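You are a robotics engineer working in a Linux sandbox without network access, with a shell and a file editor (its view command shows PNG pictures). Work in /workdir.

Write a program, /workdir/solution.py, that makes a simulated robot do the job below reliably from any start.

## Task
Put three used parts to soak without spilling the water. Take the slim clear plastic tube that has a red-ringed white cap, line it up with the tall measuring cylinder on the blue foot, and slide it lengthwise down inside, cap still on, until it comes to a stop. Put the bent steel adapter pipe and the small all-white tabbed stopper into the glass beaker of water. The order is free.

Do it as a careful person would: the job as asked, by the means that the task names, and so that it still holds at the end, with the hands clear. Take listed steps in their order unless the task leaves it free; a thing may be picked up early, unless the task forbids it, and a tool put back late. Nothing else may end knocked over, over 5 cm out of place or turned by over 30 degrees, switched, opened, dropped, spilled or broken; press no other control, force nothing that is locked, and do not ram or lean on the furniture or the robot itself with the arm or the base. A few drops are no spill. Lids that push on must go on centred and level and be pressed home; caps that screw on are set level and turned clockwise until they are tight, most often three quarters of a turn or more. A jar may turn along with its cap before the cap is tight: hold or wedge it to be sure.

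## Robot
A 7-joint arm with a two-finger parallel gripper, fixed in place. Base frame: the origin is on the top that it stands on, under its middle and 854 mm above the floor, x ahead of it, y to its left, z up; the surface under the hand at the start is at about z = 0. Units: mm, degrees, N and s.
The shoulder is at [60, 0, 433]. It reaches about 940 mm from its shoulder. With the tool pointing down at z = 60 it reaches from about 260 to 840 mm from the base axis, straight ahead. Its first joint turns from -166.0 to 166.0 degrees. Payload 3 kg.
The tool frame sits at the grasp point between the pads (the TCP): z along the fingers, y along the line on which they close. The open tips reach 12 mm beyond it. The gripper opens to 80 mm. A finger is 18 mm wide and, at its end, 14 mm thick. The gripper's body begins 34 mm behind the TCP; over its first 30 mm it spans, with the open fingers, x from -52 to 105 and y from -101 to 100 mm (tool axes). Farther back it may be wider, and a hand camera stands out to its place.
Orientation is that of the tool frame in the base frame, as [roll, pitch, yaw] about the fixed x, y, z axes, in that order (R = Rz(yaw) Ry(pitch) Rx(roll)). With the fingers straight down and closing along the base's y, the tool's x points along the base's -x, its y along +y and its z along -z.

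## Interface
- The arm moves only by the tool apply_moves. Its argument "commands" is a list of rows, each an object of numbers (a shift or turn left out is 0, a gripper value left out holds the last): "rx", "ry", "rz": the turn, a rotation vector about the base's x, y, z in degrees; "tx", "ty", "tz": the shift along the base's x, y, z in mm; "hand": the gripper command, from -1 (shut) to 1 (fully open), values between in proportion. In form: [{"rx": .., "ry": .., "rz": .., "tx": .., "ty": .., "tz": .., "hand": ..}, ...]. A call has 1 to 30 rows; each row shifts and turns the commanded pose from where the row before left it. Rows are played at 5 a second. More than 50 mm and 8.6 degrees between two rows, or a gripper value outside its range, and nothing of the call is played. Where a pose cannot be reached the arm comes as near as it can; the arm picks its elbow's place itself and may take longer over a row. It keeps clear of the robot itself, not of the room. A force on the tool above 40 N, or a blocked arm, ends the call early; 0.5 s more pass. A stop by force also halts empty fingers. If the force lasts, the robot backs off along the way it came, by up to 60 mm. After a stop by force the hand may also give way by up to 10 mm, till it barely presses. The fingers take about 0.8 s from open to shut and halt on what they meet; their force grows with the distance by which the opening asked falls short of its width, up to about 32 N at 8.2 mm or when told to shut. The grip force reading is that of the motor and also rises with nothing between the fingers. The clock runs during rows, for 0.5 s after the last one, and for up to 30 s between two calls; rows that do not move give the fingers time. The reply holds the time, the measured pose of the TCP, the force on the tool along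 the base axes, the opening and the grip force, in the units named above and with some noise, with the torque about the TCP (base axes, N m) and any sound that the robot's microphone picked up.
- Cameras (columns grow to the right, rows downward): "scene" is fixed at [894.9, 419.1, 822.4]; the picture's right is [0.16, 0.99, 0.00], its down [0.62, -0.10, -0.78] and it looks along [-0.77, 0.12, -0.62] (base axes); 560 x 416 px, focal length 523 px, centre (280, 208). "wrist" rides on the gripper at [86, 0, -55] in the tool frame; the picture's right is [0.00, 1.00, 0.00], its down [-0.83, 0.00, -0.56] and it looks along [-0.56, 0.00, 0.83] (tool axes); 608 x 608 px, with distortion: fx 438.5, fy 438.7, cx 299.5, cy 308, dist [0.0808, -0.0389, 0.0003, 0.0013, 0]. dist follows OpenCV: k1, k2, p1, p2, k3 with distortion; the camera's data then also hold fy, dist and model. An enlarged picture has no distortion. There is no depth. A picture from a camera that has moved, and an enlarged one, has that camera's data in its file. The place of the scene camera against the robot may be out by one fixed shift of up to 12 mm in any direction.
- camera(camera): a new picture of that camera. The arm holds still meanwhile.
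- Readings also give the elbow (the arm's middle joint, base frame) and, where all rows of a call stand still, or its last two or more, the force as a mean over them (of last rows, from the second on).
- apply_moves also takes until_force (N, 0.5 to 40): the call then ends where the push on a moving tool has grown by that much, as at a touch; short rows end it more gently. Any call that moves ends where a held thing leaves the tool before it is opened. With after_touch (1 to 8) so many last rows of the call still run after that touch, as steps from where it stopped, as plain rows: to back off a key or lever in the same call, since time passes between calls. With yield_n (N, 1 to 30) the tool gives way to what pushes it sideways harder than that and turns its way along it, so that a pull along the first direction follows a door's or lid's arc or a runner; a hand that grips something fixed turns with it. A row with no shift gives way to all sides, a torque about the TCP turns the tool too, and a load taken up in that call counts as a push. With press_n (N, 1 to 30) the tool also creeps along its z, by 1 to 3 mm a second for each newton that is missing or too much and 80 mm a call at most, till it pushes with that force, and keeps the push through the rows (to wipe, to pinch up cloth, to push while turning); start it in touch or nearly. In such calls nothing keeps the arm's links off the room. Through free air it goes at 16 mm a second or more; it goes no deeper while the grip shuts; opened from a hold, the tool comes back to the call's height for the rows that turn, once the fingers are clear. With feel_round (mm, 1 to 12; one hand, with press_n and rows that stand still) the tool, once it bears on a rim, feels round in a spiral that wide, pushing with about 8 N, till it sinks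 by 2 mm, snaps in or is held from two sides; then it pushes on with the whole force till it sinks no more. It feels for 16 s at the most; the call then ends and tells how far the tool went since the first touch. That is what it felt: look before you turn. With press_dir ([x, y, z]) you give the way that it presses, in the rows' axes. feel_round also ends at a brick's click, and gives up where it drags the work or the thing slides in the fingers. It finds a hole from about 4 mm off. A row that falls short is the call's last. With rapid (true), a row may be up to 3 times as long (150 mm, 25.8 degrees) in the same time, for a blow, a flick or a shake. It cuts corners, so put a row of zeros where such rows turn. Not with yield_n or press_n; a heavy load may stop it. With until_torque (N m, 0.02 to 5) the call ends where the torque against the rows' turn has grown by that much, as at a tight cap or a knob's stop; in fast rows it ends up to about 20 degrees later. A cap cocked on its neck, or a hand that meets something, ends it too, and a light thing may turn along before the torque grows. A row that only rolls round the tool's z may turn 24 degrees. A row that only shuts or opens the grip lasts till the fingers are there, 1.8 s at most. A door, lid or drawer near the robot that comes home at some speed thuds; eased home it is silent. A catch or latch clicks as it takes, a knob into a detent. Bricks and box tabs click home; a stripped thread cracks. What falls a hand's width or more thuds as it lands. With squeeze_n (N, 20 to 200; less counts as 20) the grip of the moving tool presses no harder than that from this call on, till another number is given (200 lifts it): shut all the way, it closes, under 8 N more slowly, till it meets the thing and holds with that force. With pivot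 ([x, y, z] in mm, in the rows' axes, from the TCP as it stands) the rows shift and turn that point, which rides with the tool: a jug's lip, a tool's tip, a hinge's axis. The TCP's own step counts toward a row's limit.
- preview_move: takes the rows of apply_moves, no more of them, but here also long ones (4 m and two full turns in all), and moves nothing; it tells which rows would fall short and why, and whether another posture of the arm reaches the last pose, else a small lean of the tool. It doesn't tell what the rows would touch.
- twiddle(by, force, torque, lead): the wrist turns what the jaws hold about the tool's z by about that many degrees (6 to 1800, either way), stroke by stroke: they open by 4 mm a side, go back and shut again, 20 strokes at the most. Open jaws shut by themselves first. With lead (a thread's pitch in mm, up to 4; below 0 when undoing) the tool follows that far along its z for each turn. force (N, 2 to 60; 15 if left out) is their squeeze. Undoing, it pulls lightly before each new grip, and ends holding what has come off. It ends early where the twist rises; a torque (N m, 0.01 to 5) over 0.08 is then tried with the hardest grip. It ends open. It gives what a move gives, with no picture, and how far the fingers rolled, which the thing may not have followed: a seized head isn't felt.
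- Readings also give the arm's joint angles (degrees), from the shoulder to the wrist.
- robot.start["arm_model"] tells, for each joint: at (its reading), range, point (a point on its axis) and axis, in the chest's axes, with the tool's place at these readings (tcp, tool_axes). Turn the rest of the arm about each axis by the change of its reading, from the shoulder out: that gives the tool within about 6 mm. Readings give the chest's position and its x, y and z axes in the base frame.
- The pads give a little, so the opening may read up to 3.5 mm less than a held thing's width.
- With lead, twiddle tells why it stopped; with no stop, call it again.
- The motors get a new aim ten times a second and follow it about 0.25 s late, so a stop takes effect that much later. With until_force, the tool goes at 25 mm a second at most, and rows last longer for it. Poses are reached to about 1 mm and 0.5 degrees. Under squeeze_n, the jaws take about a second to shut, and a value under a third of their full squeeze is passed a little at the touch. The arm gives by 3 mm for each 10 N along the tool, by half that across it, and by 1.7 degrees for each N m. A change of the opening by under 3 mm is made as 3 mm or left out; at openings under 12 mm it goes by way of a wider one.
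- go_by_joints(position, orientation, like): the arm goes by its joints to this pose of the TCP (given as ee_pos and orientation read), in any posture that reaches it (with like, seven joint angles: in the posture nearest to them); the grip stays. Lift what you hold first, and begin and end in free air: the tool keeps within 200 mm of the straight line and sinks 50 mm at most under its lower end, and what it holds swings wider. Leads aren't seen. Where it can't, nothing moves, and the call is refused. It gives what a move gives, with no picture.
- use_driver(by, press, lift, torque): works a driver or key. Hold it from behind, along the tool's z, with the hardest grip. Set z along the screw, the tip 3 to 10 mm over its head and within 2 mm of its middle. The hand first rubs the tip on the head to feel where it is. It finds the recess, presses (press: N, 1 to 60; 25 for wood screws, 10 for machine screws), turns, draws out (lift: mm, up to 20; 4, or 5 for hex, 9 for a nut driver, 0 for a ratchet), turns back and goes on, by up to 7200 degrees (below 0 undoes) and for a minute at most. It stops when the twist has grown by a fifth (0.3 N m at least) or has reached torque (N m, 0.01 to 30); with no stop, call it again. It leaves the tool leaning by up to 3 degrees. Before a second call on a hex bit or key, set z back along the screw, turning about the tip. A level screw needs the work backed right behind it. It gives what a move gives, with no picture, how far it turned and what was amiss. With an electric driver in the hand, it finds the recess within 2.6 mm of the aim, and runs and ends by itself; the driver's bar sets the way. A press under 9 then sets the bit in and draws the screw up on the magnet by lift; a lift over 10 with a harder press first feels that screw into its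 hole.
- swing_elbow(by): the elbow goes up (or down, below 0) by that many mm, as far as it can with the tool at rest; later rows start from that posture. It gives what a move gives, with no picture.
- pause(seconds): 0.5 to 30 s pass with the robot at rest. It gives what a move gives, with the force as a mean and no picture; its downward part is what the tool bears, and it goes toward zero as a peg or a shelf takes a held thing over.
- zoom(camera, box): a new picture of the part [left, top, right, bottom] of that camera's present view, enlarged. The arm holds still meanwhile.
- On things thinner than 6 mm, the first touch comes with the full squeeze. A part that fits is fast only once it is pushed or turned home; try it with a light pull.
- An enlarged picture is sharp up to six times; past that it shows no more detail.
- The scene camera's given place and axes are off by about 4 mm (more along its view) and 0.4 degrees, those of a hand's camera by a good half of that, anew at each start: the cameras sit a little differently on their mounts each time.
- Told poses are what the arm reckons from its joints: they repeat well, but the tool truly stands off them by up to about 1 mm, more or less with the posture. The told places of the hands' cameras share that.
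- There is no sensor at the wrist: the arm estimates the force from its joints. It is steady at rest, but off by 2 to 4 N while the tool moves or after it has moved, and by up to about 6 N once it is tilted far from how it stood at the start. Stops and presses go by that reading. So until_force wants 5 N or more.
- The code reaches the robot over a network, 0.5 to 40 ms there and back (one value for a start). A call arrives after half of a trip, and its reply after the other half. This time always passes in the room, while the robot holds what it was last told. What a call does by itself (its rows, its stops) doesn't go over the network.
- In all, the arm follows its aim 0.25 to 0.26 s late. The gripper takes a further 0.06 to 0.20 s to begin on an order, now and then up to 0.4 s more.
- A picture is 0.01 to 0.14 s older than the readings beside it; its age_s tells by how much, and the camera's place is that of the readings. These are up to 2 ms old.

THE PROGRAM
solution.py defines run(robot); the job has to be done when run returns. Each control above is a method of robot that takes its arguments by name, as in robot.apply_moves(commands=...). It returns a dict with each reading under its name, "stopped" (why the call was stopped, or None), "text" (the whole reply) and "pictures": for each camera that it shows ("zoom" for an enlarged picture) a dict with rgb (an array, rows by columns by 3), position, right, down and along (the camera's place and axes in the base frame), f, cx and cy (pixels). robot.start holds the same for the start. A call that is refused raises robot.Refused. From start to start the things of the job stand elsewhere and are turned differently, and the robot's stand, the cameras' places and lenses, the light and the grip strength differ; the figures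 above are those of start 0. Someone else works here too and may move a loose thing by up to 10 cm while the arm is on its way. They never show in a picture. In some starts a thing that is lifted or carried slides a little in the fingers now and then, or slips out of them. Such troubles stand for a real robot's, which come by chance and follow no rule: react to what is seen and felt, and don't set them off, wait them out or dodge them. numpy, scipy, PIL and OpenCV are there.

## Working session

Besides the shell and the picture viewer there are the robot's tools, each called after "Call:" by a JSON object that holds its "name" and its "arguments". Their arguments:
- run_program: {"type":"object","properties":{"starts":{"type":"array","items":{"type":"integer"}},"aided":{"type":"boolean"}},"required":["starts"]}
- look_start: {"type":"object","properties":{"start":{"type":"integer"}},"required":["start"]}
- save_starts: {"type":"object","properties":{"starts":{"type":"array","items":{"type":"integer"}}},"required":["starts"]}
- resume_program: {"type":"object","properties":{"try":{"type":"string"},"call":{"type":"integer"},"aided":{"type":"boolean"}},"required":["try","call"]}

Start 0 reads:
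t: 0.0
ee_pos: [333.9, 296.1, 556.3]
orientation: [-180.0, 0.0, -180.0]
ft_force: [0.0, 0.0, 0.0]
ft_torque: [0.0, 0.0, 0.0]
width: 79.9
gripper_force: 0.0
joint angles: [48.5, -28.3, -1.0, 128.5, -0.5, 79.8, 47.7]
elbow: [9.9, -59.0, 750.0]
chest position: [-0.1, 0.0, 433.0]
chest axes: [[1.0, 0.0002, 0.0], [-0.0002, 1.0, 0.0], [0.0, 0.0, 1.0]]
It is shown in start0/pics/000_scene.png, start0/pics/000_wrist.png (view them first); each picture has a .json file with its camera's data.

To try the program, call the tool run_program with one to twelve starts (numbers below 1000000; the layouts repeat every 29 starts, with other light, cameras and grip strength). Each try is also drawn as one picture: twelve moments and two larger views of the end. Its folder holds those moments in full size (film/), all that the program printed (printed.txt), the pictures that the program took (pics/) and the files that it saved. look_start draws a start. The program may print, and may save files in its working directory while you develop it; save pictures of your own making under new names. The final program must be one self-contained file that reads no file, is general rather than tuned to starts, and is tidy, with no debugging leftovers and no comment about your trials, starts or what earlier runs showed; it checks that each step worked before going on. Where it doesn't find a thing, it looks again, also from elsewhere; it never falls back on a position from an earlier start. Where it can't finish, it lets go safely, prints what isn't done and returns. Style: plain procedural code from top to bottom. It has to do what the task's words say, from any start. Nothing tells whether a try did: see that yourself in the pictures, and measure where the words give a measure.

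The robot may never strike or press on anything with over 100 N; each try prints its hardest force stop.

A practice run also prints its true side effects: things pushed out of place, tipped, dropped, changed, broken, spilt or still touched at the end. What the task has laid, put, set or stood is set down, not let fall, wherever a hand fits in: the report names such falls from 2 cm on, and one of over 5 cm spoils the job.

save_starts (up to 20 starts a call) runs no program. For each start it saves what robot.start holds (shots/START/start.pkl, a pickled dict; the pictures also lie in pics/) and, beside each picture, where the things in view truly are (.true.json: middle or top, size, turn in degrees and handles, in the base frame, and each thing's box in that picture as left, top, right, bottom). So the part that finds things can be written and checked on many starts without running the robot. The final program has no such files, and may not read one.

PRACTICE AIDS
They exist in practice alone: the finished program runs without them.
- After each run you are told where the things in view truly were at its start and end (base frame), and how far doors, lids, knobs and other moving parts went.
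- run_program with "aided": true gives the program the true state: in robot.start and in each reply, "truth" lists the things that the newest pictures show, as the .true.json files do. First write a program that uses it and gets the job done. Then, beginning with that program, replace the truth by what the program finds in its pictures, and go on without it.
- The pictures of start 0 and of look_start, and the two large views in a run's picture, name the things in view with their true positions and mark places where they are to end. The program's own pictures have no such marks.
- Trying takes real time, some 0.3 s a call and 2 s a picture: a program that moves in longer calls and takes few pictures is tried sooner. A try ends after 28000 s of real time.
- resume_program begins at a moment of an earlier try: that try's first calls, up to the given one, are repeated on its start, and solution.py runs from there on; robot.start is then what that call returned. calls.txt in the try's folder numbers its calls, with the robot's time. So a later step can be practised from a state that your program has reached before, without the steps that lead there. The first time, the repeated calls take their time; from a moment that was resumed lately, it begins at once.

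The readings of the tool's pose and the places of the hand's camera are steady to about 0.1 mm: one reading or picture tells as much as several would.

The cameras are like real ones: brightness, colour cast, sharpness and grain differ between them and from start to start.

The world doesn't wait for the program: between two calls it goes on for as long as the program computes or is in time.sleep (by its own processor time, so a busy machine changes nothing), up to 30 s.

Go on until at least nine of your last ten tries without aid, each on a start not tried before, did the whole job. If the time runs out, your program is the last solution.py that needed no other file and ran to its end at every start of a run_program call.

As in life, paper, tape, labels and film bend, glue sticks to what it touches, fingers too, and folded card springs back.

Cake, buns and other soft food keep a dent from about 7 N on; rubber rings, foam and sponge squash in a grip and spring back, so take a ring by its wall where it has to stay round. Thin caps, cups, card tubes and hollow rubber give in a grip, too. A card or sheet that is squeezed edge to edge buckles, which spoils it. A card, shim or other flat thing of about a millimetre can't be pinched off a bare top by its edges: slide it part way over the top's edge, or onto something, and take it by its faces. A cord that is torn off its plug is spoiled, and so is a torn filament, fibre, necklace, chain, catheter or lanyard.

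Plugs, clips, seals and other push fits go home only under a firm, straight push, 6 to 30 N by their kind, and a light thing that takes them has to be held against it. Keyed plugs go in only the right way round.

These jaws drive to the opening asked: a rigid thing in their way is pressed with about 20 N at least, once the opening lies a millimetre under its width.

```bash
cd /workdir; ls -laR . | head -50; cat start0/pics/*.json; nproc; python3 -c "import cv2, scipy, numpy; print(cv2.__version__, scipy.__version__, numpy.__version__)"
```

```text
.:
total 16
drwxr-xr-x  4 agent agent 4096 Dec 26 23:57 .
drwxr-xr-x 22 root  root  4096 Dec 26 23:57 ..
drwxr-xr-x  2 agent agent 4096 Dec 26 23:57 pics
drwxr-xr-x  3 agent agent 4096 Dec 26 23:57 start0

./pics:
total 8
drwxr-xr-x 2 agent agent 4096 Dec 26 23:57 .
drwxr-xr-x 4 agent agent 4096 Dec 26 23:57 ..

./start0:
total 12
drwxr-xr-x 3 agent agent 4096 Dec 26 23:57 .
drwxr-xr-x 4 agent agent 4096 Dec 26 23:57 ..
drwxr-xr-x 2 agent agent 4096 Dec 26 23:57 pics

./start0/pics:
total 816
drwxr-xr-x 2 agent agent   4096 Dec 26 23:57 .
drwxr-xr-x 3 agent agent   4096 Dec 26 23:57 ..
-rw-r--r-- 1 agent agent    194 Jan  1  1970 000_scene.json
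-rw-r--r-- 1 agent agent 315715 Jan  1  1970 000_scene.png
-rw-r--r-- 1 agent agent    272 Jan  1  1970 000_wrist.json
-rw-r--r-- 1 agent agent 498303 Jan  1  1970 000_wrist.png
{"position": [894.9, 419.1, 822.4], "right": [0.1585, 0.9874, 0.0], "down": [0.6159, -0.0989, -0.7816], "along": [-0.7717, 0.1239, -0.6237], "f": 523.4, "cx": 280.0, "cy": 208.0, "age_s": 0.102}{"position": [249.2, 295.8, 610.5], "right": [-0.0014, 1.0, -0.0011], "down": [0.8278, 0.0018, 0.5611], "along": [0.5611, -0.0001, -0.8278], "f": 438.5, "cx": 299.5, "cy": 308.0, "fy": 438.7, "dist": [0.0808, -0.0389, 0.0003, 0.0013, 0], "model": "radial", "age_s": 0.022}2
4.12.0 1.16.1 2.3.5
```

View /workdir/start0/pics/000_scene.png

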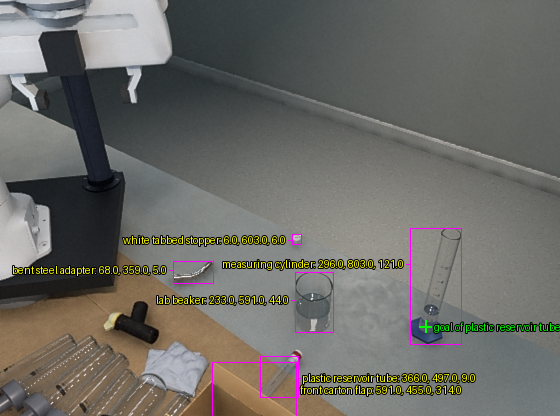

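View /workdir/start0/pics/000_wrist.png

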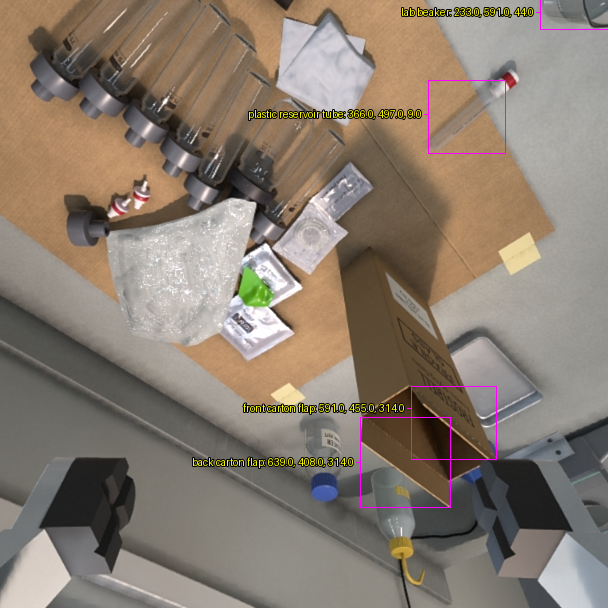

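Call:
{"name": "save_starts", "arguments": {"starts": [0,1,2,3,4,5,6,7,8,9,10,11,12,13,14,15,16,17,18,19]}}

```text
shots/0: start.pkl, pics/000_scene.true.json, pics/000_wrist.true.json
shots/1: start.pkl, pics/000_scene.true.json, pics/000_wrist.true.json
shots/2: start.pkl, pics/000_scene.true.json, pics/000_wrist.true.json
shots/3: start.pkl, pics/000_scene.true.json, pics/000_wrist.true.json
shots/4: start.pkl, pics/000_scene.true.json, pics/000_wrist.true.json
shots/5: start.pkl, pics/000_scene.true.json, pics/000_wrist.true.json
shots/6: start.pkl, pics/000_scene.true.json, pics/000_wrist.true.json
shots/7: start.pkl, pics/000_scene.true.json, pics/000_wrist.true.json
shots/8: start.pkl, pics/000_scene.true.json, pics/000_wrist.true.json
shots/9: start.pkl, pics/000_scene.true.json, pics/000_wrist.true.json
shots/10: start.pkl, pics/000_scene.true.json, pics/000_wrist.true.json
shots/11: start.pkl, pics/000_scene.true.json, pics/000_wrist.true.json
shots/12: start.pkl, pics/000_scene.true.json, pics/000_wrist.true.json
shots/13: start.pkl, pics/000_scene.true.json, pics/000_wrist.true.json
shots/14: start.pkl, pics/000_scene.true.json, pics/000_wrist.true.json
shots/15: start.pkl, pics/000_scene.true.json, pics/000_wrist.true.json
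shots/16: start.pkl, pics/000_scene.true.json, pics/000_wrist.true.json
shots/17: start.pkl, pics/000_scene.true.json, pics/000_wrist.true.json
shots/18: start.pkl, pics/000_scene.true.json, pics/000_wrist.true.json
shots/19: start.pkl, pics/000_scene.true.json, pics/000_wrist.true.json
```

Call:
{"name": "look_start", "arguments": {"start": 1}}

```text
t: 0.0
ee_pos: [248.7, 392.0, 556.8]
orientation: [180.0, 0.0, -179.9]
ft_force: [0.0, 0.0, 0.0]
ft_torque: [0.0, 0.0, 0.0]
width: 80.1
gripper_force: 0.0
joint angles: [101.2, -26.9, -30.0, 123.4, -13.2, 80.6, 76.1]
elbow: [115.9, -70.0, 747.0]
chest position: [0.1, -0.1, 432.9]
chest axes: [[1.0, 0.0002, 0.0], [-0.0002, 1.0, 0.0], [0.0, 0.0, 1.0]]
pictures: runs/002_start1/pics/000_scene.png, runs/002_start1/pics/000_wrist.png
```

Call:
{"name": "save_starts", "arguments": {"starts": [20,21,22,23,24,25,26,27,28,29,30,31,32,33,34,35,36,37,38,39]}}

```text
shots/20: start.pkl, pics/000_scene.true.json, pics/000_wrist.true.json
shots/21: start.pkl, pics/000_scene.true.json, pics/000_wrist.true.json
shots/22: start.pkl, pics/000_scene.true.json, pics/000_wrist.true.json
shots/23: start.pkl, pics/000_scene.true.json, pics/000_wrist.true.json
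shots/24: start.pkl, pics/000_scene.true.json, pics/000_wrist.true.json
shots/25: start.pkl, pics/000_scene.true.json, pics/000_wrist.true.json
shots/26: start.pkl, pics/000_scene.true.json, pics/000_wrist.true.json
shots/27: start.pkl, pics/000_scene.true.json, pics/000_wrist.true.json
shots/28: start.pkl, pics/000_scene.true.json, pics/000_wrist.true.json
shots/29: start.pkl, pics/000_scene.true.json, pics/000_wrist.true.json
shots/30: start.pkl, pics/000_scene.true.json, pics/000_wrist.true.json
shots/31: start.pkl, pics/000_scene.true.json, pics/000_wrist.true.json
shots/32: start.pkl, pics/000_scene.true.json, pics/000_wrist.true.json
shots/33: start.pkl, pics/000_scene.true.json, pics/000_wrist.true.json
shots/34: start.pkl, pics/000_scene.true.json, pics/000_wrist.true.json
shots/35: start.pkl, pics/000_scene.true.json, pics/000_wrist.true.json
shots/36: start.pkl, pics/000_scene.true.json, pics/000_wrist.true.json
shots/37: start.pkl, pics/000_scene.true.json, pics/000_wrist.true.json
shots/38: start.pkl, pics/000_scene.true.json, pics/000_wrist.true.json
shots/39: start.pkl, pics/000_scene.true.json, pics/000_wrist.true.json
```

```bash
cd /workdir; cat shots/0/pics/*.true.json; echo; python3 -c "
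import pickle
s=pickle.load(open('shots/0/start.pkl','rb'))
for k,v in s.items():
    if k=='pictures':
        for c,p in v.items(): print(c,{a:(b if a!='rgb' else b.shape) for a,b in p.items()})
    else: print(k,v)
"
```

```text
{"time_s": 0.0, "things": [{"name": "plastic reservoir tube", "centre": [366.0, 497.0, 9.0], "size": [29.0, 21.0, 104.0], "yaw": -135.0, "tilt": 90, "foot_top_z": [-5.0, 23.0], "box": [260, 356, 298, 397]}, {"name": "measuring cylinder", "centre": [296.0, 803.0, 121.0], "size": [66.0, 57.0, 250.0], "yaw": 74.0, "tilt": 0, "foot_top_z": [-4.0, 246.0], "box": [410, 228, 461, 344]}, {"name": "white tabbed stopper", "centre": [6.0, 603.0, 6.0], "size": [20.0, 20.0, 20.0], "yaw": 8.0, "tilt": 0, "foot_top_z": [-4.0, 16.0], "box": [292, 234, 301, 244]}, {"name": "lab beaker", "centre": [233.0, 591.0, 44.0], "size": [75.0, 71.0, 95.0], "yaw": 155.0, "tilt": 0, "foot_top_z": [-4.0, 91.0], "box": [295, 272, 333, 332]}, {"name": "bent steel adapter", "centre": [68.0, 359.0, 5.0], "size": [48.0, 21.0, 89.0], "yaw": -135.0, "tilt": 92, "foot_top_z": [-11.0, 20.0], "box": [173, 261, 213, 283]}, {"name": "front carton flap", "centre": [591.0, 455.0, 314.0], "handles": [[590.0, 456.0, 322.0]], "moves": "turns", "axis": [-0.71, -0.71, 0.0], "pivot": [594.0, 453.0, 301.0], "now": 104.0, "shut_open": [0.0, 180.0], "box": [212, 362, 296, 416]}, {"name": "back carton flap", "centre": [639.0, 408.0, 314.0], "handles": [[640.0, 406.0, 322.0]], "moves": "turns", "axis": [0.71, 0.71, 0.0], "pivot": [636.0, 410.0, 301.0], "now": 104.0, "shut_open": [0.0, 180.0]}]}{"time_s": 0.0, "things": [{"name": "plastic reservoir tube", "centre": [366.0, 497.0, 9.0], "size": [29.0, 21.0, 104.0], "yaw": -135.0, "tilt": 90, "foot_top_z": [-5.0, 23.0], "box": [428, 80, 505, 153]}, {"name":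 "measuring cylinder", "centre": [296.0, 803.0, 121.0], "size": [66.0, 57.0, 250.0], "yaw": 74.0, "tilt": 0, "foot_top_z": [-4.0, 246.0]}, {"name": "white tabbed stopper", "centre": [6.0, 603.0, 6.0], "size": [20.0, 20.0, 20.0], "yaw": 8.0, "tilt": 0, "foot_top_z": [-4.0, 16.0]}, {"name": "lab beaker", "centre": [233.0, 591.0, 44.0], "size": [75.0, 71.0, 95.0], "yaw": 155.0, "tilt": 0, "foot_top_z": [-4.0, 91.0], "box": [540, -6, 614, 29]}, {"name": "bent steel adapter", "centre": [68.0, 359.0, 5.0], "size": [48.0, 21.0, 89.0], "yaw": -135.0, "tilt": 92, "foot_top_z": [-11.0, 20.0]}, {"name": "front carton flap", "centre": [591.0, 455.0, 314.0], "handles": [[590.0, 456.0, 322.0]], "moves": "turns", "axis": [-0.71, -0.71, 0.0], "pivot": [594.0, 453.0, 301.0], "now": 104.0, "shut_open": [0.0, 180.0], "box": [411, 386, 496, 459]}, {"name": "back carton flap", "centre": [639.0, 408.0, 314.0], "handles": [[640.0, 406.0, 322.0]], "moves": "turns", "axis": [0.71, 0.71, 0.0], "pivot": [636.0, 410.0, 301.0], "now": 104.0, "shut_open": [0.0, 180.0], "box": [360, 417, 450, 507]}]}
stopped None
text t: 0.0
ee_pos: [333.9, 296.1, 556.3]
orientation: [-180.0, 0.0, -180.0]
ft_force: [0.0, 0.0, 0.0]
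ft_torque: [0.0, 0.0, 0.0]
width: 79.9
gripper_force: 0.0
joint angles: [48.5, -28.3, -1.0, 128.5, -0.5, 79.8, 47.7]
elbow: [9.9, -59.0, 750.0]
chest position: [-0.1, 0.0, 433.0]
chest axes: [[1.0, 0.0002, 0.0], [-0.0002, 1.0, 0.0], [0.0, 0.0, 1.0]]
t 0.0
ee_pos [333.9, 296.1, 556.3]
orientation [-180.0, 0.0, -180.0]
ft_force [0.0, 0.0, 0.0]
ft_torque [0.0, 0.0, 0.0]
width 79.9
gripper_force 0.0
joint angles [48.5, -28.3, -1.0, 128.5, -0.5, 79.8, 47.7]
elbow [9.9, -59.0, 750.0]
chest position [-0.1, 0.0, 433.0]
chest axes [[1.0, 0.0002, 0.0], [-0.0002, 1.0, 0.0], [0.0, 0.0, 1.0]]
scene {'position': array([894.9, 419.1, 822.4]), 'right': array([0.1585, 0.9874, 0.    ]), 'down': array([ 0.6159, -0.0989, -0.7816]), 'along': array([-0.7717,  0.1239, -0.6237]), 'f': 523.4, 'cx': 280.0, 'cy': 208.0, 'age_s': 0.102, 'rgb': (416, 560, 3)}
wrist {'position': array([249.2, 295.8, 610.5]), 'right': array([-0.0014,  1.    , -0.0011]), 'down': array([0.8278, 0.0018, 0.5611]), 'along': array([ 5.611e-01, -1.000e-04, -8.278e-01]), 'f': 438.5, 'cx': 299.5, 'cy': 308.0, 'fy': 438.7, 'dist': array([ 0.0808, -0.0389,  0.0003,  0.0013,  0.    ]), 'model': 'radial', 'age_s': 0.022, 'rgb': (608, 608, 3)}
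arm_model {'at': [48.5, -28.28, -1.04, 128.5, -0.49, 79.8, 47.66], 'range': [[-164.0, 164.0], [-99.0, 99.0], [-164.0, 164.0], [6.0, 174.0], [-164.0, 164.0], [-33.0, 179.0], [-209.0, 119.0]], 'point': [[60.0, 0.0, 0.0], [60.0, 0.0, 0.0], [-39.2, -112.1, 278.3], [10.1, -58.7, 317.4], [274.9, 231.0, 330.4], [274.9, 231.0, 330.4], [334.1, 296.1, 223.4]], 'axis': [[0.0, 0.0, 1.0], [-0.7489, 0.6626, 0.0], [-0.3139, -0.3548, 0.8807], [-0.7382, 0.6745, 0.0086], [0.6627, 0.7276, -0.1776], [-0.7393, 0.6734, 0.0001], [-0.0004, -0.0003, -1.0]], 'slides': [False, False, False, False, False, False, False], 'tcp': [334.1, 296.0, 123.4], 'tool_axes': [[-1.0, -0.0001, 0.0004], [-0.0001, 1.0, -0.0003], [-0.0004, -0.0003, -1.0]]}
```

View /workdir/runs/002_start1/pics/000_scene.png

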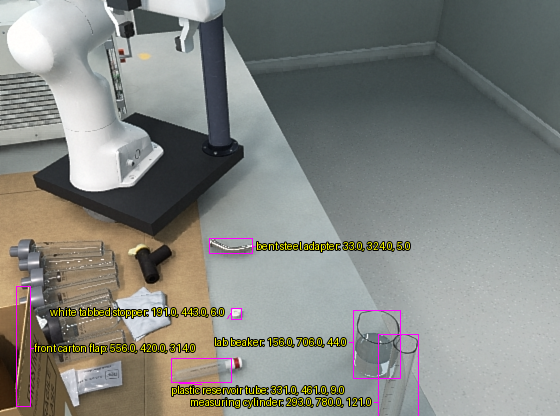

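View /workdir/runs/002_start1/pics/000_wrist.png

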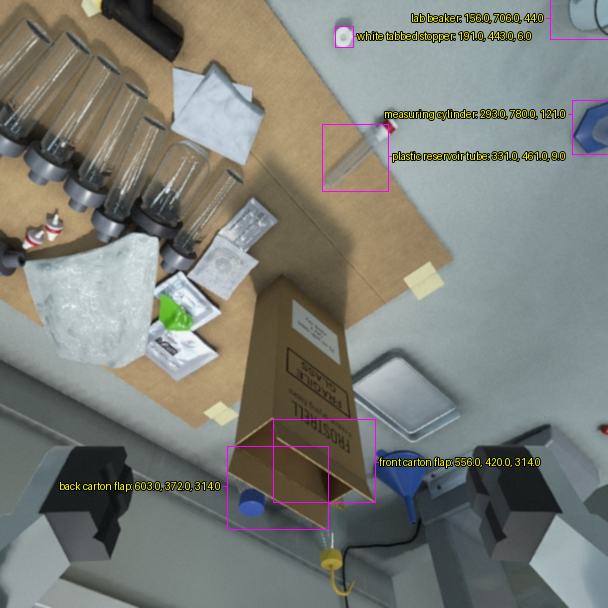

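```bash
cd /workdir; cat > tab.py <<'E'
import pickle,json,numpy as np
for i in range(40):
    s=pickle.load(open(f'shots/{i}/start.pkl','rb'))
    th={}
    for c in('scene','wrist'):
        for t in json.load(open(f'shots/{i}/pics/000_{c}.true.json'))['things']:
            th.setdefault(t['name'],t)
    print(i,'ee',s['ee_pos'],s['orientation'],'cam',s['pictures']['scene']['position'],round(s['pictures']['scene']['f']))
    print('   ',' | '.join(f"{n.split()[-1]} {[int(x) for x in t['centre']]} y{t.get('yaw')} t{t.get('tilt')}" for n,t in th.items() if 'flap' not in n or 'front' in n))
E
python3 tab.py
python3 -c "
import json
S={}
for i in range(40):
  for t in json.load(open(f'shots/{i}/pics/000_scene.true.json'))['things']:
    S.setdefault(t['name'],set()).add((tuple(t.get('size',[])),tuple(t.get('foot_top_z',[]))))
for k,v in S.items(): print(k,v)
"
python3 -c "
import cv2,numpy as np,pickle
for c,n,w in(('scene',20,4),):
  for k in range(2):
    ims=[pickle.load(open(f'shots/{i}/start.pkl','rb'))['pictures'][c]['rgb'] for i in range(k*12,k*12+12)]
    m=np.vstack([np.hstack(ims[r*3:r*3+3]) for r in range(4)])
    cv2.imwrite(f'/workdir/pics/m_{c}{k}.png',m[:,:,::-1])
"
```

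```text
0 ee [333.9, 296.1, 556.3] [-180.0, 0.0, -180.0] cam [894.9 419.1 822.4] 523
    tube [366, 497, 9] y-135.0 t90 | cylinder [296, 803, 121] y74.0 t0 | stopper [6, 603, 6] y8.0 t0 | beaker [233, 591, 44] y155.0 t0 | adapter [68, 359, 5] y-135.0 t92 | flap [591, 455, 314] yNone tNone
1 ee [248.7, 392.0, 556.8] [180.0, 0.0, -179.9] cam [749.8 860.4 812.9] 543
    tube [331, 461, 9] y-135.0 t90 | cylinder [293, 780, 121] y-40.0 t0 | stopper [191, 443, 6] y18.0 t0 | beaker [156, 706, 44] y73.0 t0 | adapter [33, 324, 5] y-135.0 t92 | flap [556, 420, 314] yNone tNone
2 ee [321.5, 373.7, 520.4] [-179.9, -0.1, 180.0] cam [741.3 877.6 750.6] 547
    tube [331, 532, 9] y-135.0 t90 | cylinder [370, 688, 121] y-56.0 t0 | stopper [208, 721, 6] y-150.0 t0 | beaker [27, 678, 44] y113.0 t0 | adapter [33, 394, 5] y-135.0 t92 | flap [556, 490, 314] yNone tNone
3 ee [357.4, 210.3, 545.3] [-179.9, -0.1, -179.9] cam [ 742.1  640.2 1025.4] 452
    tube [366, 497, 9] y-135.0 t90 | cylinder [279, 838, 121] y180.0 t0 | stopper [257, 458, 6] y32.0 t0 | beaker [228, 707, 44] y42.0 t0 | adapter [68, 359, 5] y-135.0 t92 | flap [591, 455, 314] yNone tNone
4 ee [342.6, 380.6, 472.5] [-179.9, 0.0, 179.9] cam [ 860.4 -177.5  862.8] 487
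    tube [560, 92, 9] y180.0 t90 | cylinder [663, 220, 121] y67.0 t0 | stopper [368, 341, 6] y21.0 t0 | beaker [263, 400, 44] y32.0 t0 | adapter [252, 205, 5] y180.0 t92
5 ee [492.8, 200.9, 498.6] [179.9, 0.0, 179.9] cam [-92.4 809.  834.2] 482
    tube [560, 142, 9] y180.0 t90 | cylinder [466, 214, 121] y-95.0 t0 | stopper [651, 455, 6] y73.0 t0 | beaker [275, 414, 44] y23.0 t0 | adapter [252, 255, 5] y180.0 t92 | flap [690, -47, 314] yNone tNone
6 ee [108.8, 530.5, 551.2] [-180.0, 0.0, -180.0] cam [ 678.3  152.8 1030.8] 564
    tube [366, 497, 9] y-135.0 t90 | cylinder [252, 596, 121] y42.0 t0 | stopper [345, 791, 6] y64.0 t0 | beaker [113, 511, 44] y164.0 t0 | adapter [68, 359, 5] y-135.0 t92
7 ee [-73.6, 456.7, 511.2] [179.9, -0.1, -180.0] cam [657.6 335.1 944.6] 463
    tube [331, 532, 9] y-135.0 t90 | cylinder [176, 605, 121] y56.0 t0 | stopper [377, 655, 6] y-166.0 t0 | beaker [36, 693, 44] y39.0 t0 | adapter [33, 394, 5] y-135.0 t92
8 ee [531.1, 51.3, 471.5] [-180.0, 0.0, 179.9] cam [ 746.5  901.  1169.1] 572
    tube [610, 92, 9] y180.0 t90 | cylinder [496, 279, 121] y-40.0 t0 | stopper [416, 357, 6] y-73.0 t0 | beaker [333, 416, 44] y72.0 t0 | adapter [302, 205, 5] y180.0 t92 | flap [740, -97, 314] yNone tNone | carton [740, -130, 150] y180.0 t0
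9 ee [213.2, 360.4, 497.5] [-180.0, 0.0, -180.0] cam [-214.5  850.5  914.4] 498
    tube [366, 497, 9] y-135.0 t90 | cylinder [257, 656, 121] y-10.0 t0 | stopper [18, 589, 6] y-179.0 t0 | beaker [78, 646, 44] y-2.0 t0 | adapter [68, 359, 5] y-135.0 t92 | flap [591, 455, 314] yNone tNone
10 ee [-59.7, 481.7, 460.9] [-179.9, 0.0, 179.9] cam [809.9 108.8 869. ] 504
    tube [402, 461, 9] y-135.0 t90 | cylinder [218, 443, 121] y73.0 t0 | stopper [400, 738, 6] y-57.0 t0 | beaker [-3, 475, 44] y-57.0 t0 | adapter [104, 324, 5] y-135.0 t92
11 ee [498.1, 49.9, 530.5] [180.0, 0.0, 179.9] cam [272.  774.1 885.6] 476
    tube [610, 42, 9] y180.0 t90 | cylinder [711, 150, 121] y-138.0 t0 | stopper [647, 263, 6] y97.0 t0 | beaker [237, 268, 44] y156.0 t0 | adapter [302, 155, 5] y180.0 t92 | flap [740, -147, 314] yNone tNone
12 ee [357.9, 264.6, 555.1] [-180.0, -0.1, 179.9] cam [124.9 853.  940.2] 491
    tube [402, 461, 9] y-135.0 t90 | cylinder [304, 583, 121] y-45.0 t0 | stopper [244, 388, 6] y54.0 t0 | beaker [138, 448, 44] y-34.0 t0 | adapter [104, 324, 5] y-135.0 t92 | flap [627, 420, 314] yNone tNone
13 ee [194.9, 485.7, 485.6] [179.9, 0.0, 180.0] cam [1012.4  703.9  727.5] 551
    tube [610, 142, 9] y180.0 t90 | cylinder [734, 224, 121] y162.0 t0 | stopper [433, 325, 6] y91.0 t0 | beaker [307, 454, 44] y-91.0 t0 | adapter [302, 255, 5] y180.0 t92
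14 ee [181.4, 435.3, 482.7] [180.0, 0.0, 179.9] cam [423.1 874.4 805.4] 536
    tube [610, 92, 9] y180.0 t90 | cylinder [571, 413, 121] y154.0 t0 | stopper [444, 401, 6] y-80.0 t0 | beaker [336, 402, 44] y-146.0 t0 | adapter [302, 205, 5] y180.0 t92
15 ee [294.2, 346.7, 565.8] [-180.0, 0.0, 180.0] cam [-435.6  474.6  979.9] 518
    tube [331, 461, 9] y-135.0 t90 | cylinder [283, 759, 121] y131.0 t0 | stopper [236, 726, 6] y-30.0 t0 | beaker [118, 661, 44] y-171.0 t0 | adapter [33, 324, 5] y-135.0 t92 | flap [556, 420, 314] yNone tNone
16 ee [332.8, 381.6, 463.4] [-179.9, -0.1, 179.9] cam [ 77.9 874.9 950.4] 572
    tube [402, 461, 9] y-135.0 t90 | cylinder [136, 630, 121] y-13.0 t0 | stopper [57, 528, 6] y-154.0 t0 | beaker [279, 602, 44] y-75.0 t0 | adapter [104, 324, 5] y-135.0 t92 | flap [627, 420, 314] yNone tNone
17 ee [430.3, 225.8, 514.3] [-180.0, 0.0, -180.0] cam [ 868.9 -280.5  950.1] 572
    tube [610, 142, 9] y180.0 t90 | cylinder [715, 203, 121] y-91.0 t0 | stopper [793, 443, 6] y-140.0 t0 | beaker [283, 373, 44] y19.0 t0 | adapter [302, 255, 5] y180.0 t92
18 ee [357.3, 297.8, 519.7] [179.9, -0.1, 180.0] cam [-205.6  412.2  854.2] 504
    tube [610, 92, 9] y180.0 t90 | cylinder [628, 233, 121] y2.0 t0 | stopper [411, 296, 6] y-156.0 t0 | beaker [284, 376, 44] y-54.0 t0 | adapter [302, 205, 5] y180.0 t92
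19 ee [-112.3, 472.2, 554.1] [179.9, 0.0, -180.0] cam [-498.5  732.8  720.2] 469
    tube [402, 461, 9] y-135.0 t90 | cylinder [332, 648, 121] y158.0 t0 | stopper [147, 374, 6] y-26.0 t0 | beaker [6, 481, 44] y-137.0 t0 | adapter [104, 324, 5] y-135.0 t92
20 ee [194.9, 366.7, 484.3] [179.9, 0.1, -179.7] cam [-362.7  587.8  984.8] 508
    tube [366, 497, 9] y-135.0 t90 | cylinder [247, 758, 121] y155.0 t0 | stopper [88, 589, 6] y-3.0 t0 | beaker [206, 483, 44] y37.0 t0 | adapter [68, 359, 5] y-135.0 t92 | flap [591, 455, 314] yNone tNone
21 ee [246.5, 319.5, 473.5] [179.9, 0.1, -179.9] cam [-445.2  922.   708.5] 506
    tube [331, 461, 9] y-135.0 t90 | cylinder [319, 717, 121] y-135.0 t0 | stopper [113, 557, 6] y-68.0 t0 | beaker [16, 519, 44] y-28.0 t0 | adapter [33, 324, 5] y-135.0 t92 | flap [556, 420, 314] yNone tNone
22 ee [-95.2, 454.9, 556.1] [180.0, 0.0, -179.9] cam [502.4 -68.6 935.1] 491
    tube [366, 497, 9] y-135.0 t90 | cylinder [368, 817, 121] y-5.0 t0 | stopper [239, 822, 6] y138.0 t0 | beaker [-6, 533, 44] y3.0 t0 | adapter [68, 359, 5] y-135.0 t92
23 ee [-99.8, 474.4, 521.7] [179.9, 0.0, -179.9] cam [878.5 645.4 821.7] 446
    tube [331, 461, 9] y-135.0 t90 | cylinder [393, 774, 121] y-173.0 t0 | stopper [384, 569, 6] y37.0 t0 | beaker [-1, 568, 44] y-7.0 t0 | adapter [33, 324, 5] y-135.0 t92
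24 ee [386.8, 21.0, 564.8] [-180.0, 0.0, 179.9] cam [-133.2  739.1  733.4] 437
    tube [610, 92, 9] y180.0 t90 | cylinder [709, 347, 121] y-91.0 t0 | stopper [370, 280, 6] y-64.0 t0 | beaker [285, 387, 44] y-87.0 t0 | adapter [302, 205, 5] y180.0 t92 | flap [740, -97, 314] yNone tNone
25 ee [385.7, 258.1, 485.1] [-180.0, 0.0, -179.9] cam [975.4 756.2 784.9] 539
    tube [366, 497, 9] y-135.0 t90 | cylinder [368, 832, 121] y16.0 t0 | stopper [337, 689, 6] y-134.0 t0 | beaker [179, 481, 44] y-125.0 t0 | adapter [68, 359, 5] y-135.0 t92 | flap [591, 455, 314] yNone tNone | carton [615, 431, 150] y-135.0 t0
26 ee [287.2, 258.2, 561.7] [180.0, 0.1, 179.9] cam [ -68.9  878.3 1023.9] 476
    tube [331, 461, 9] y-135.0 t90 | cylinder [397, 738, 121] y-82.0 t0 | stopper [217, 523, 6] y-85.0 t0 | beaker [66, 441, 44] y-31.0 t0 | adapter [33, 324, 5] y-135.0 t92 | flap [556, 420, 314] yNone tNone
27 ee [440.1, 247.8, 477.4] [-180.0, 0.0, -179.9] cam [  -5.3 1088.8  854.5] 492
    tube [402, 461, 9] y-135.0 t90 | cylinder [430, 766, 121] y-131.0 t0 | stopper [22, 488, 6] y98.0 t0 | beaker [287, 652, 44] y-40.0 t0 | adapter [104, 324, 5] y-135.0 t92 | flap [627, 420, 314] yNone tNone | carton [650, 396, 150] y-135.0 t0 | flask [425, 228, 31] y-126.0 t86 | cap [484, 186, 36] y-126.0 t86
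28 ee [-62.3, 377.7, 501.1] [-180.0, 0.0, 180.0] cam [-270.5  864.4  946.5] 503
    tube [366, 497, 9] y-135.0 t90 | cylinder [251, 788, 121] y-81.0 t0 | stopper [8, 518, 6] y88.0 t0 | beaker [143, 557, 44] y-31.0 t0 | adapter [68, 359, 5] y-135.0 t92
29 ee [262.9, 332.9, 495.3] [-180.0, 0.0, -179.9] cam [-387.3  784.5  913.8] 477
    tube [366, 497, 9] y-135.0 t90 | cylinder [296, 803, 121] y74.0 t0 | stopper [6, 603, 6] y8.0 t0 | beaker [233, 591, 44] y155.0 t0 | adapter [68, 359, 5] y-135.0 t92 | flap [591, 455, 314] yNone tNone
30 ee [123.7, 373.3, 508.4] [180.0, -0.1, 179.9] cam [705.5 323.6 988.1] 473
    tube [331, 461, 9] y-135.0 t90 | cylinder [293, 780, 121] y-40.0 t0 | stopper [191, 443, 6] y18.0 t0 | beaker [156, 706, 44] y73.0 t0 | adapter [33, 324, 5] y-135.0 t92
31 ee [146.7, 453.8, 473.6] [-180.0, 0.0, -179.9] cam [797.1 219.6 744.4] 484
    tube [331, 532, 9] y-135.0 t90 | cylinder [370, 688, 121] y-56.0 t0 | stopper [208, 721, 6] y-150.0 t0 | beaker [27, 678, 44] y113.0 t0 | adapter [33, 394, 5] y-135.0 t92 | flap [556, 490, 314] yNone tNone
32 ee [414.5, 164.7, 486.1] [-180.0, 0.0, 179.9] cam [-251.6  883.   963.4] 468
    tube [366, 497, 9] y-135.0 t90 | cylinder [279, 838, 121] y180.0 t0 | stopper [257, 458, 6] y32.0 t0 | beaker [228, 707, 44] y42.0 t0 | adapter [68, 359, 5] y-135.0 t92 | flap [591, 455, 314] yNone tNone
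33 ee [351.0, 325.4, 478.1] [-180.0, 0.0, -180.0] cam [ 368.   893.1 1269. ] 572
    tube [560, 92, 9] y180.0 t90 | cylinder [663, 220, 121] y67.0 t0 | stopper [368, 341, 6] y21.0 t0 | beaker [263, 400, 44] y32.0 t0 | adapter [252, 205, 5] y180.0 t92
34 ee [438.3, 30.0, 502.3] [180.0, 0.0, 180.0] cam [1131.6  330.4  757.2] 419
    tube [560, 142, 9] y180.0 t90 | cylinder [466, 214, 121] y-95.0 t0 | stopper [651, 455, 6] y73.0 t0 | beaker [275, 414, 44] y23.0 t0 | adapter [252, 255, 5] y180.0 t92 | flap [690, -47, 314] yNone tNone
35 ee [405.5, 198.8, 494.1] [180.0, 0.0, -180.0] cam [756.8 870.1 934.4] 438
    tube [366, 497, 9] y-135.0 t90 | cylinder [252, 596, 121] y42.0 t0 | stopper [345, 791, 6] y64.0 t0 | beaker [113, 511, 44] y164.0 t0 | adapter [68, 359, 5] y-135.0 t92 | flap [591, 455, 314] yNone tNone
36 ee [-65.9, 480.9, 469.4] [180.0, 0.0, -180.0] cam [825.6 662.  740.8] 410
    tube [331, 532, 9] y-135.0 t90 | cylinder [176, 605, 121] y56.0 t0 | stopper [377, 655, 6] y-166.0 t0 | beaker [36, 693, 44] y39.0 t0 | adapter [33, 394, 5] y-135.0 t92
37 ee [406.2, 76.9, 555.9] [-180.0, 0.0, -180.0] cam [-173.8  623.9  773.7] 456
    tube [610, 92, 9] y180.0 t90 | cylinder [496, 279, 121] y-40.0 t0 | stopper [416, 357, 6] y-73.0 t0 | beaker [332, 416, 44] y72.0 t0 | adapter [302, 205, 5] y180.0 t92 | flap [740, -97, 314] yNone tNone
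38 ee [310.6, 464.4, 517.9] [180.0, 0.0, 180.0] cam [-469.1  413.6  867.1] 476
    tube [366, 497, 9] y-135.0 t90 | cylinder [257, 656, 121] y-10.0 t0 | stopper [18, 589, 6] y-179.0 t0 | beaker [78, 646, 44] y-2.0 t0 | adapter [68, 359, 5] y-135.0 t92 | flap [591, 455, 314] yNone tNone
39 ee [212.7, 358.7, 515.1] [180.0, 0.0, 180.0] cam [916.3 588.6 816.3] 462
    tube [402, 461, 9] y-135.0 t90 | cylinder [218, 443, 121] y73.0 t0 | stopper [400, 738, 6] y-57.0 t0 | beaker [-3, 475, 44] y-57.0 t0 | adapter [104, 324, 5] y-135.0 t92
plastic reservoir tube {((29.0, 21.0, 104.0), (-5.0, 23.0))}
measuring cylinder {((66.0, 57.0, 250.0), (-4.0, 246.0))}
white tabbed stopper {((20.0, 20.0, 20.0), (-4.0, 16.0))}
lab beaker {((75.0, 71.0, 95.0), (-4.0, 91.0))}
bent steel adapter {((48.0, 21.0, 89.0), (-11.0, 20.0))}
front carton flap {((), ())}
back carton flap {((), ())}
tall carton {((150.0, 62.0, 300.0), (0.0, 300.0))}
wide glass flask {((59.0, 59.0, 114.0), (-6.0, 68.0))}
black flask cap {((69.0, 69.0, 54.0), (-5.0, 77.0))}
```

View /workdir/pics/m_scene0.png

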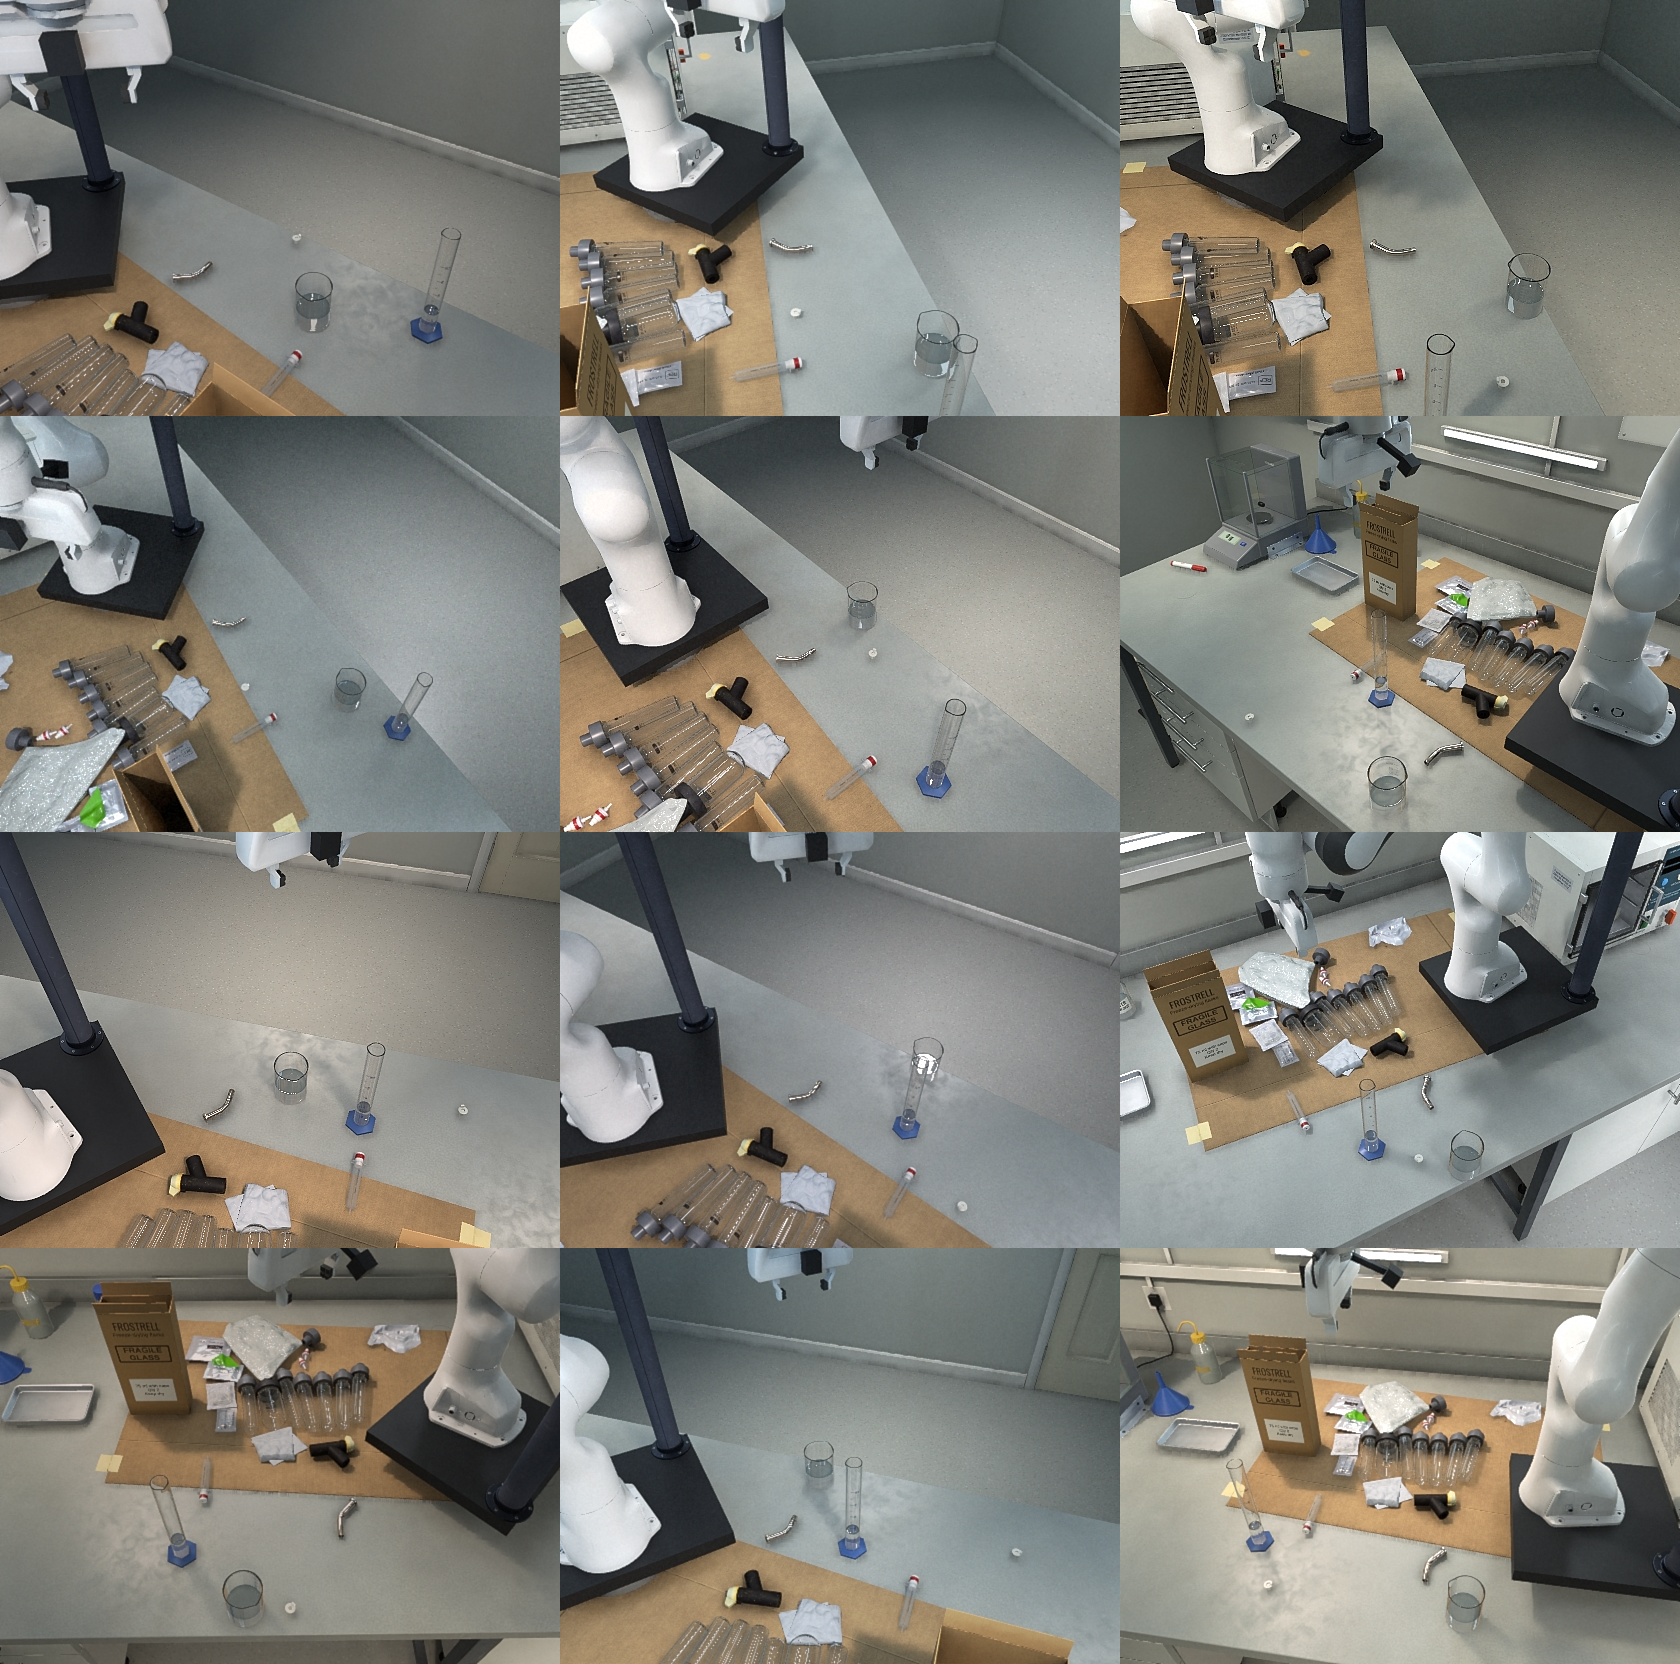

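```bash
cd /workdir; mkdir -p dev; cat > dev/base.py <<'E'
import numpy as np, cv2, pickle, json
from scipy.spatial.transform import Rotation as Rot
def unit(v):
    v=np.asarray(v,float); return v/np.linalg.norm(v)
def pose(r):
    return np.array(r['ee_pos'],float), Rot.from_euler('xyz',r['orientation'],degrees=True).as_matrix()
class S: pass
def rows_to(p0,R0,p1,R1,step=45,turn=8,hand=None):
    d=p1-p0; rv=np.degrees(Rot.from_matrix(R1@R0.T).as_rotvec())
    n=max(1,int(np.ceil(max(np.linalg.norm(d)/step,np.linalg.norm(rv)/turn))))
    row=dict(zip(('tx','ty','tz','rx','ry','rz'),map(float,np.r_[d,rv]/n)))
    if hand is not None: row['hand']=hand
    return [dict(row) for _ in range(n)]
def go(robot,p,R=None,step=45,turn=8,hand=None,**kw):
    p0,R0=pose(S.r)
    if R is None: R=R0
    rows=rows_to(p0,R0,np.array(p,float),R,step,turn,hand)
    for i in range(0,len(rows),30):
        S.r=robot.apply_moves(commands=rows[i:i+30],**kw)
        if S.r['stopped']: print('STOP',S.r['stopped']); break
    return S.r
def frame(z,x):
    z=unit(z); x=np.asarray(x,float); x=unit(x-z*(x@z)); return np.c_[x,np.cross(z,x),z]
CAM=np.array([86,0,-55.]); ALONG=unit([-.56,0,.83])
def view_pose(target,dist,az,lean=0):
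    """camera at dist from target; looks down, leaning by lean deg toward azimuth az (tool x points to -az)"""
    h=np.array([np.cos(az),np.sin(az),0]); t=np.radians(lean-34)
    z=h*np.sin(t)+np.array([0,0,-1])*np.cos(t)
    R=frame(z,-h*np.cos(t)+np.array([0,0,-1])*np.sin(t))
    return np.array(target)-R@(ALONG*dist)-R@CAM,R
def proj(pic,P):
    d=np.asarray(P,float)-pic['position']
    x=d@pic['right']/(d@pic['along']); y=d@pic['down']/(d@pic['along'])
    if 'dist' in pic:
        k1,k2,p1,p2,k3=pic['dist']; r2=x*x+y*y; g=1+k1*r2+k2*r2*r2+k3*r2**3
        x,y=x*g+2*p1*x*y+p2*(r2+2*x*x),y*g+p1*(r2+2*y*y)+2*p2*x*y
    return np.stack([pic['cx']+pic['f']*x,pic['cy']+pic.get('fy',pic['f'])*y],-1)
E
cat > dev/ex1.py <<'E'
def run(robot):
    S.r=robot.start
    T={t['name'].split()[-1]:t for t in robot.start['truth']}
    print(robot.start['truth'])
    def zoom(cam,pic,P,mm):
        u=proj(pic,P); h=max(20,mm*pic['f']/np.linalg.norm(np.array(P)-pic['position']))
        try:
            r=robot.zoom(camera=cam,box=[float(u[0]-h),float(u[1]-h),float(u[0]+h),float(u[1]+h)])
            print(r['text'],{k:(v if k!='rgb' else v.shape) for k,v in r['pictures']['zoom'].items()})
        except robot.Refused as e: print('refused',e)
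    for n,mm in(('tube',70),('adapter',60),('stopper',20),('beaker',70),('cylinder',130)):
        zoom('scene',robot.start['pictures']['scene'],T[n]['centre'],mm)
    for n,mm in(('tube',70),('adapter',60),('stopper',20),('beaker',70),('cylinder',60)):
        c=np.array(T[n]['centre'])
        p,R=view_pose(c,450 if n!='cylinder' else 380,np.arctan2(c[1],c[0]-60),15)
        r=go(robot,p,R); print(n,p,r['text'],list(r['pictures']))
        r=robot.camera(camera='wrist')
        zoom('wrist',r['pictures']['wrist'],c,mm)
    r=robot.camera(camera='scene')
E
cat dev/base.py dev/ex1.py > solution.py
```

```text
(no output)
```

Call:
{"name": "run_program", "arguments": {"starts": [4], "aided": true}}

```text
start 4: the program ran to its end; ended at 10 s after 21 calls; force stops 0; side effects: none; picture: runs/004_start4/film.png
truly, at the start (base frame, mm): plastic reservoir tube middle [560.0, 92.0, 9.0], turned 180.0 degrees; measuring cylinder middle [663.0, 220.0, 121.0], turned 67.0 degrees; white tabbed stopper middle [368.0, 341.0, 6.0], turned 21.0 degrees; lab beaker middle [263.0, 400.0, 44.0], turned 32.0 degrees; bent steel adapter middle [252.0, 205.0, 5.0], turned 180.0 degrees
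truly, at the end (base frame, mm): plastic reservoir tube middle [560.0, 92.0, 9.0], turned 180.0 degrees; measuring cylinder middle [663.0, 220.0, 121.0], turned 67.0 degrees; white tabbed stopper middle [368.0, 341.0, 6.0], turned 21.0 degrees; lab beaker middle [263.0, 400.0, 44.0], turned 32.0 degrees; bent steel adapter middle [252.0, 205.0, 5.0], turned 180.0 degrees; front carton flap middle [690.0, -97.0, 314.0], turned to 104.0 degrees (shut 0.0, open 180.0); red-ringed cap middle [561.0, 151.0, 9.0], turned 180.0 degrees; tall carton middle [690.0, -130.0, 150.0], turned 180.0 degrees
truly, parts that move: front carton flap turns from 0 (shut) to 180 (open) degrees: 104 at the start, 104 to 104 on the way, 104 at the end; valve knob turns from 0 (shut) to 180 (open) degrees: -0 at the start, -0 to -0 on the way, -0 at the end
1.9, 119.8, 438. ]), 'right': array([-0.7262,  0.6875, -0.0076]), 'down': array([0.662 , 0.7023, 0.2618]), 'along': array([ 0.1852,  0.185 , -0.9651]), 'f': 2276.9, 'cx': 284.5, 'cy': 306.8, 'age_s': 0.035, 'rgb': (608, 608, 3)}
stopper [332.39636427 301.58168902 360.64900488] t: 5.8
ee_pos: [332.8, 302.8, 361.4]
orientation: [179.7, -19.1, -131.7]
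ft_force: [0.8, 0.0, -0.6]
ft_torque: [-0.05, 0.07, 0.06]
width: 80.0
gripper_force: 0.1
joint angles: [78.1, -9.0, -29.6, 135.8, -3.9, 71.2, 3.2]
elbow: [104.1, 12.1, 756.1]
joints allow a turn about the tool's z of: [110.0, -260.0]
chest position: [-0.1, -0.1, 433.1]
chest axes: [[1.0, 0.0, 0.0], [0.0, 1.0, 0.0], [0.0, 0.0, 1.0]] []
15.21 times; it has an f, cx and cy of its own {'position': array([291.1, 254.7, 440.8]), 'right': array([-0.7457,  0.6664,  0.0046]), 'down': array([0.6442, 0.719 , 0.2606]), 'along': array([ 0.1704,  0.1973, -0.9654]), 'f': 6668.0, 'cx': 331.7, 'cy': 326.9, 'age_s': 0.018, 'rgb': (608, 608, 3)}
beaker [238.96155504 352.63360599 398.64900488] t: 7.0
ee_pos: [238.5, 351.8, 398.7]
orientation: [-179.9, -18.6, -116.8]
ft_force: [0.4, -0.5, 0.7]
ft_torque: [0.05, 0.15, 0.06]
width: 80.0
gripper_force: 0.0
joint angles: [86.6, -14.2, -22.4, 135.5, -4.8, 76.4, 4.3]
elbow: [91.0, -5.0, 758.0]
joints allow a turn about the tool's z of: [120.0, -260.0]
chest position: [-0.1, -0.1, 433.1]
chest axes: [[1.0, 0.0, 0.0], [0.0, 1.0, 0.0], [0.0, 0.0, 1.0]] []
4.46 times; it has an f, cx and cy of its own {'position': array([209.7, 294.2, 477.6]), 'right': array([-0.893 ,  0.4502, -0.    ]), 'down': array([0.4339, 0.8606, 0.2665]), 'along': array([ 0.12  ,  0.238 , -0.9638]), 'f': 1956.2, 'cx': 303.6, 'cy': 310.1, 'age_s': 0.036, 'rgb': (608, 608, 3)}
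cylinder [630.12854739 208.00709855 408.03656678] t: 10.3
ee_pos: [629.7, 208.6, 408.0]
orientation: [179.7, -19.4, -160.2]
ft_force: [-0.3, -0.3, 0.9]
ft_torque: [0.1, 0.09, 0.08]
width: 80.0
gripper_force: 0.0
joint angles: [52.5, 29.8, -41.6, 85.8, 16.8, 91.2, -10.9]
elbow: [232.0, 133.8, 676.0]
joints allow a turn about the tool's z of: [150.0, -210.0]
chest position: [-0.1, -0.1, 433.1]
chest axes: [[1.0, 0.0, 0.0], [0.0, 1.0, 0.0], [0.0, 0.0, 1.0]] []
4.39 times; it has an f, cx and cy of its own {'position': array([570.9, 186.4, 487.7]), 'right': array([-0.3382,  0.941 ,  0.0042]), 'down': array([0.9106, 0.3262, 0.2539]), 'along': array([ 0.2376,  0.0896, -0.9672]), 'f': 1925.9, 'cx': 309.7, 'cy': 295.2, 'age_s': 0.038, 'rgb': (608, 608, 3)}
```

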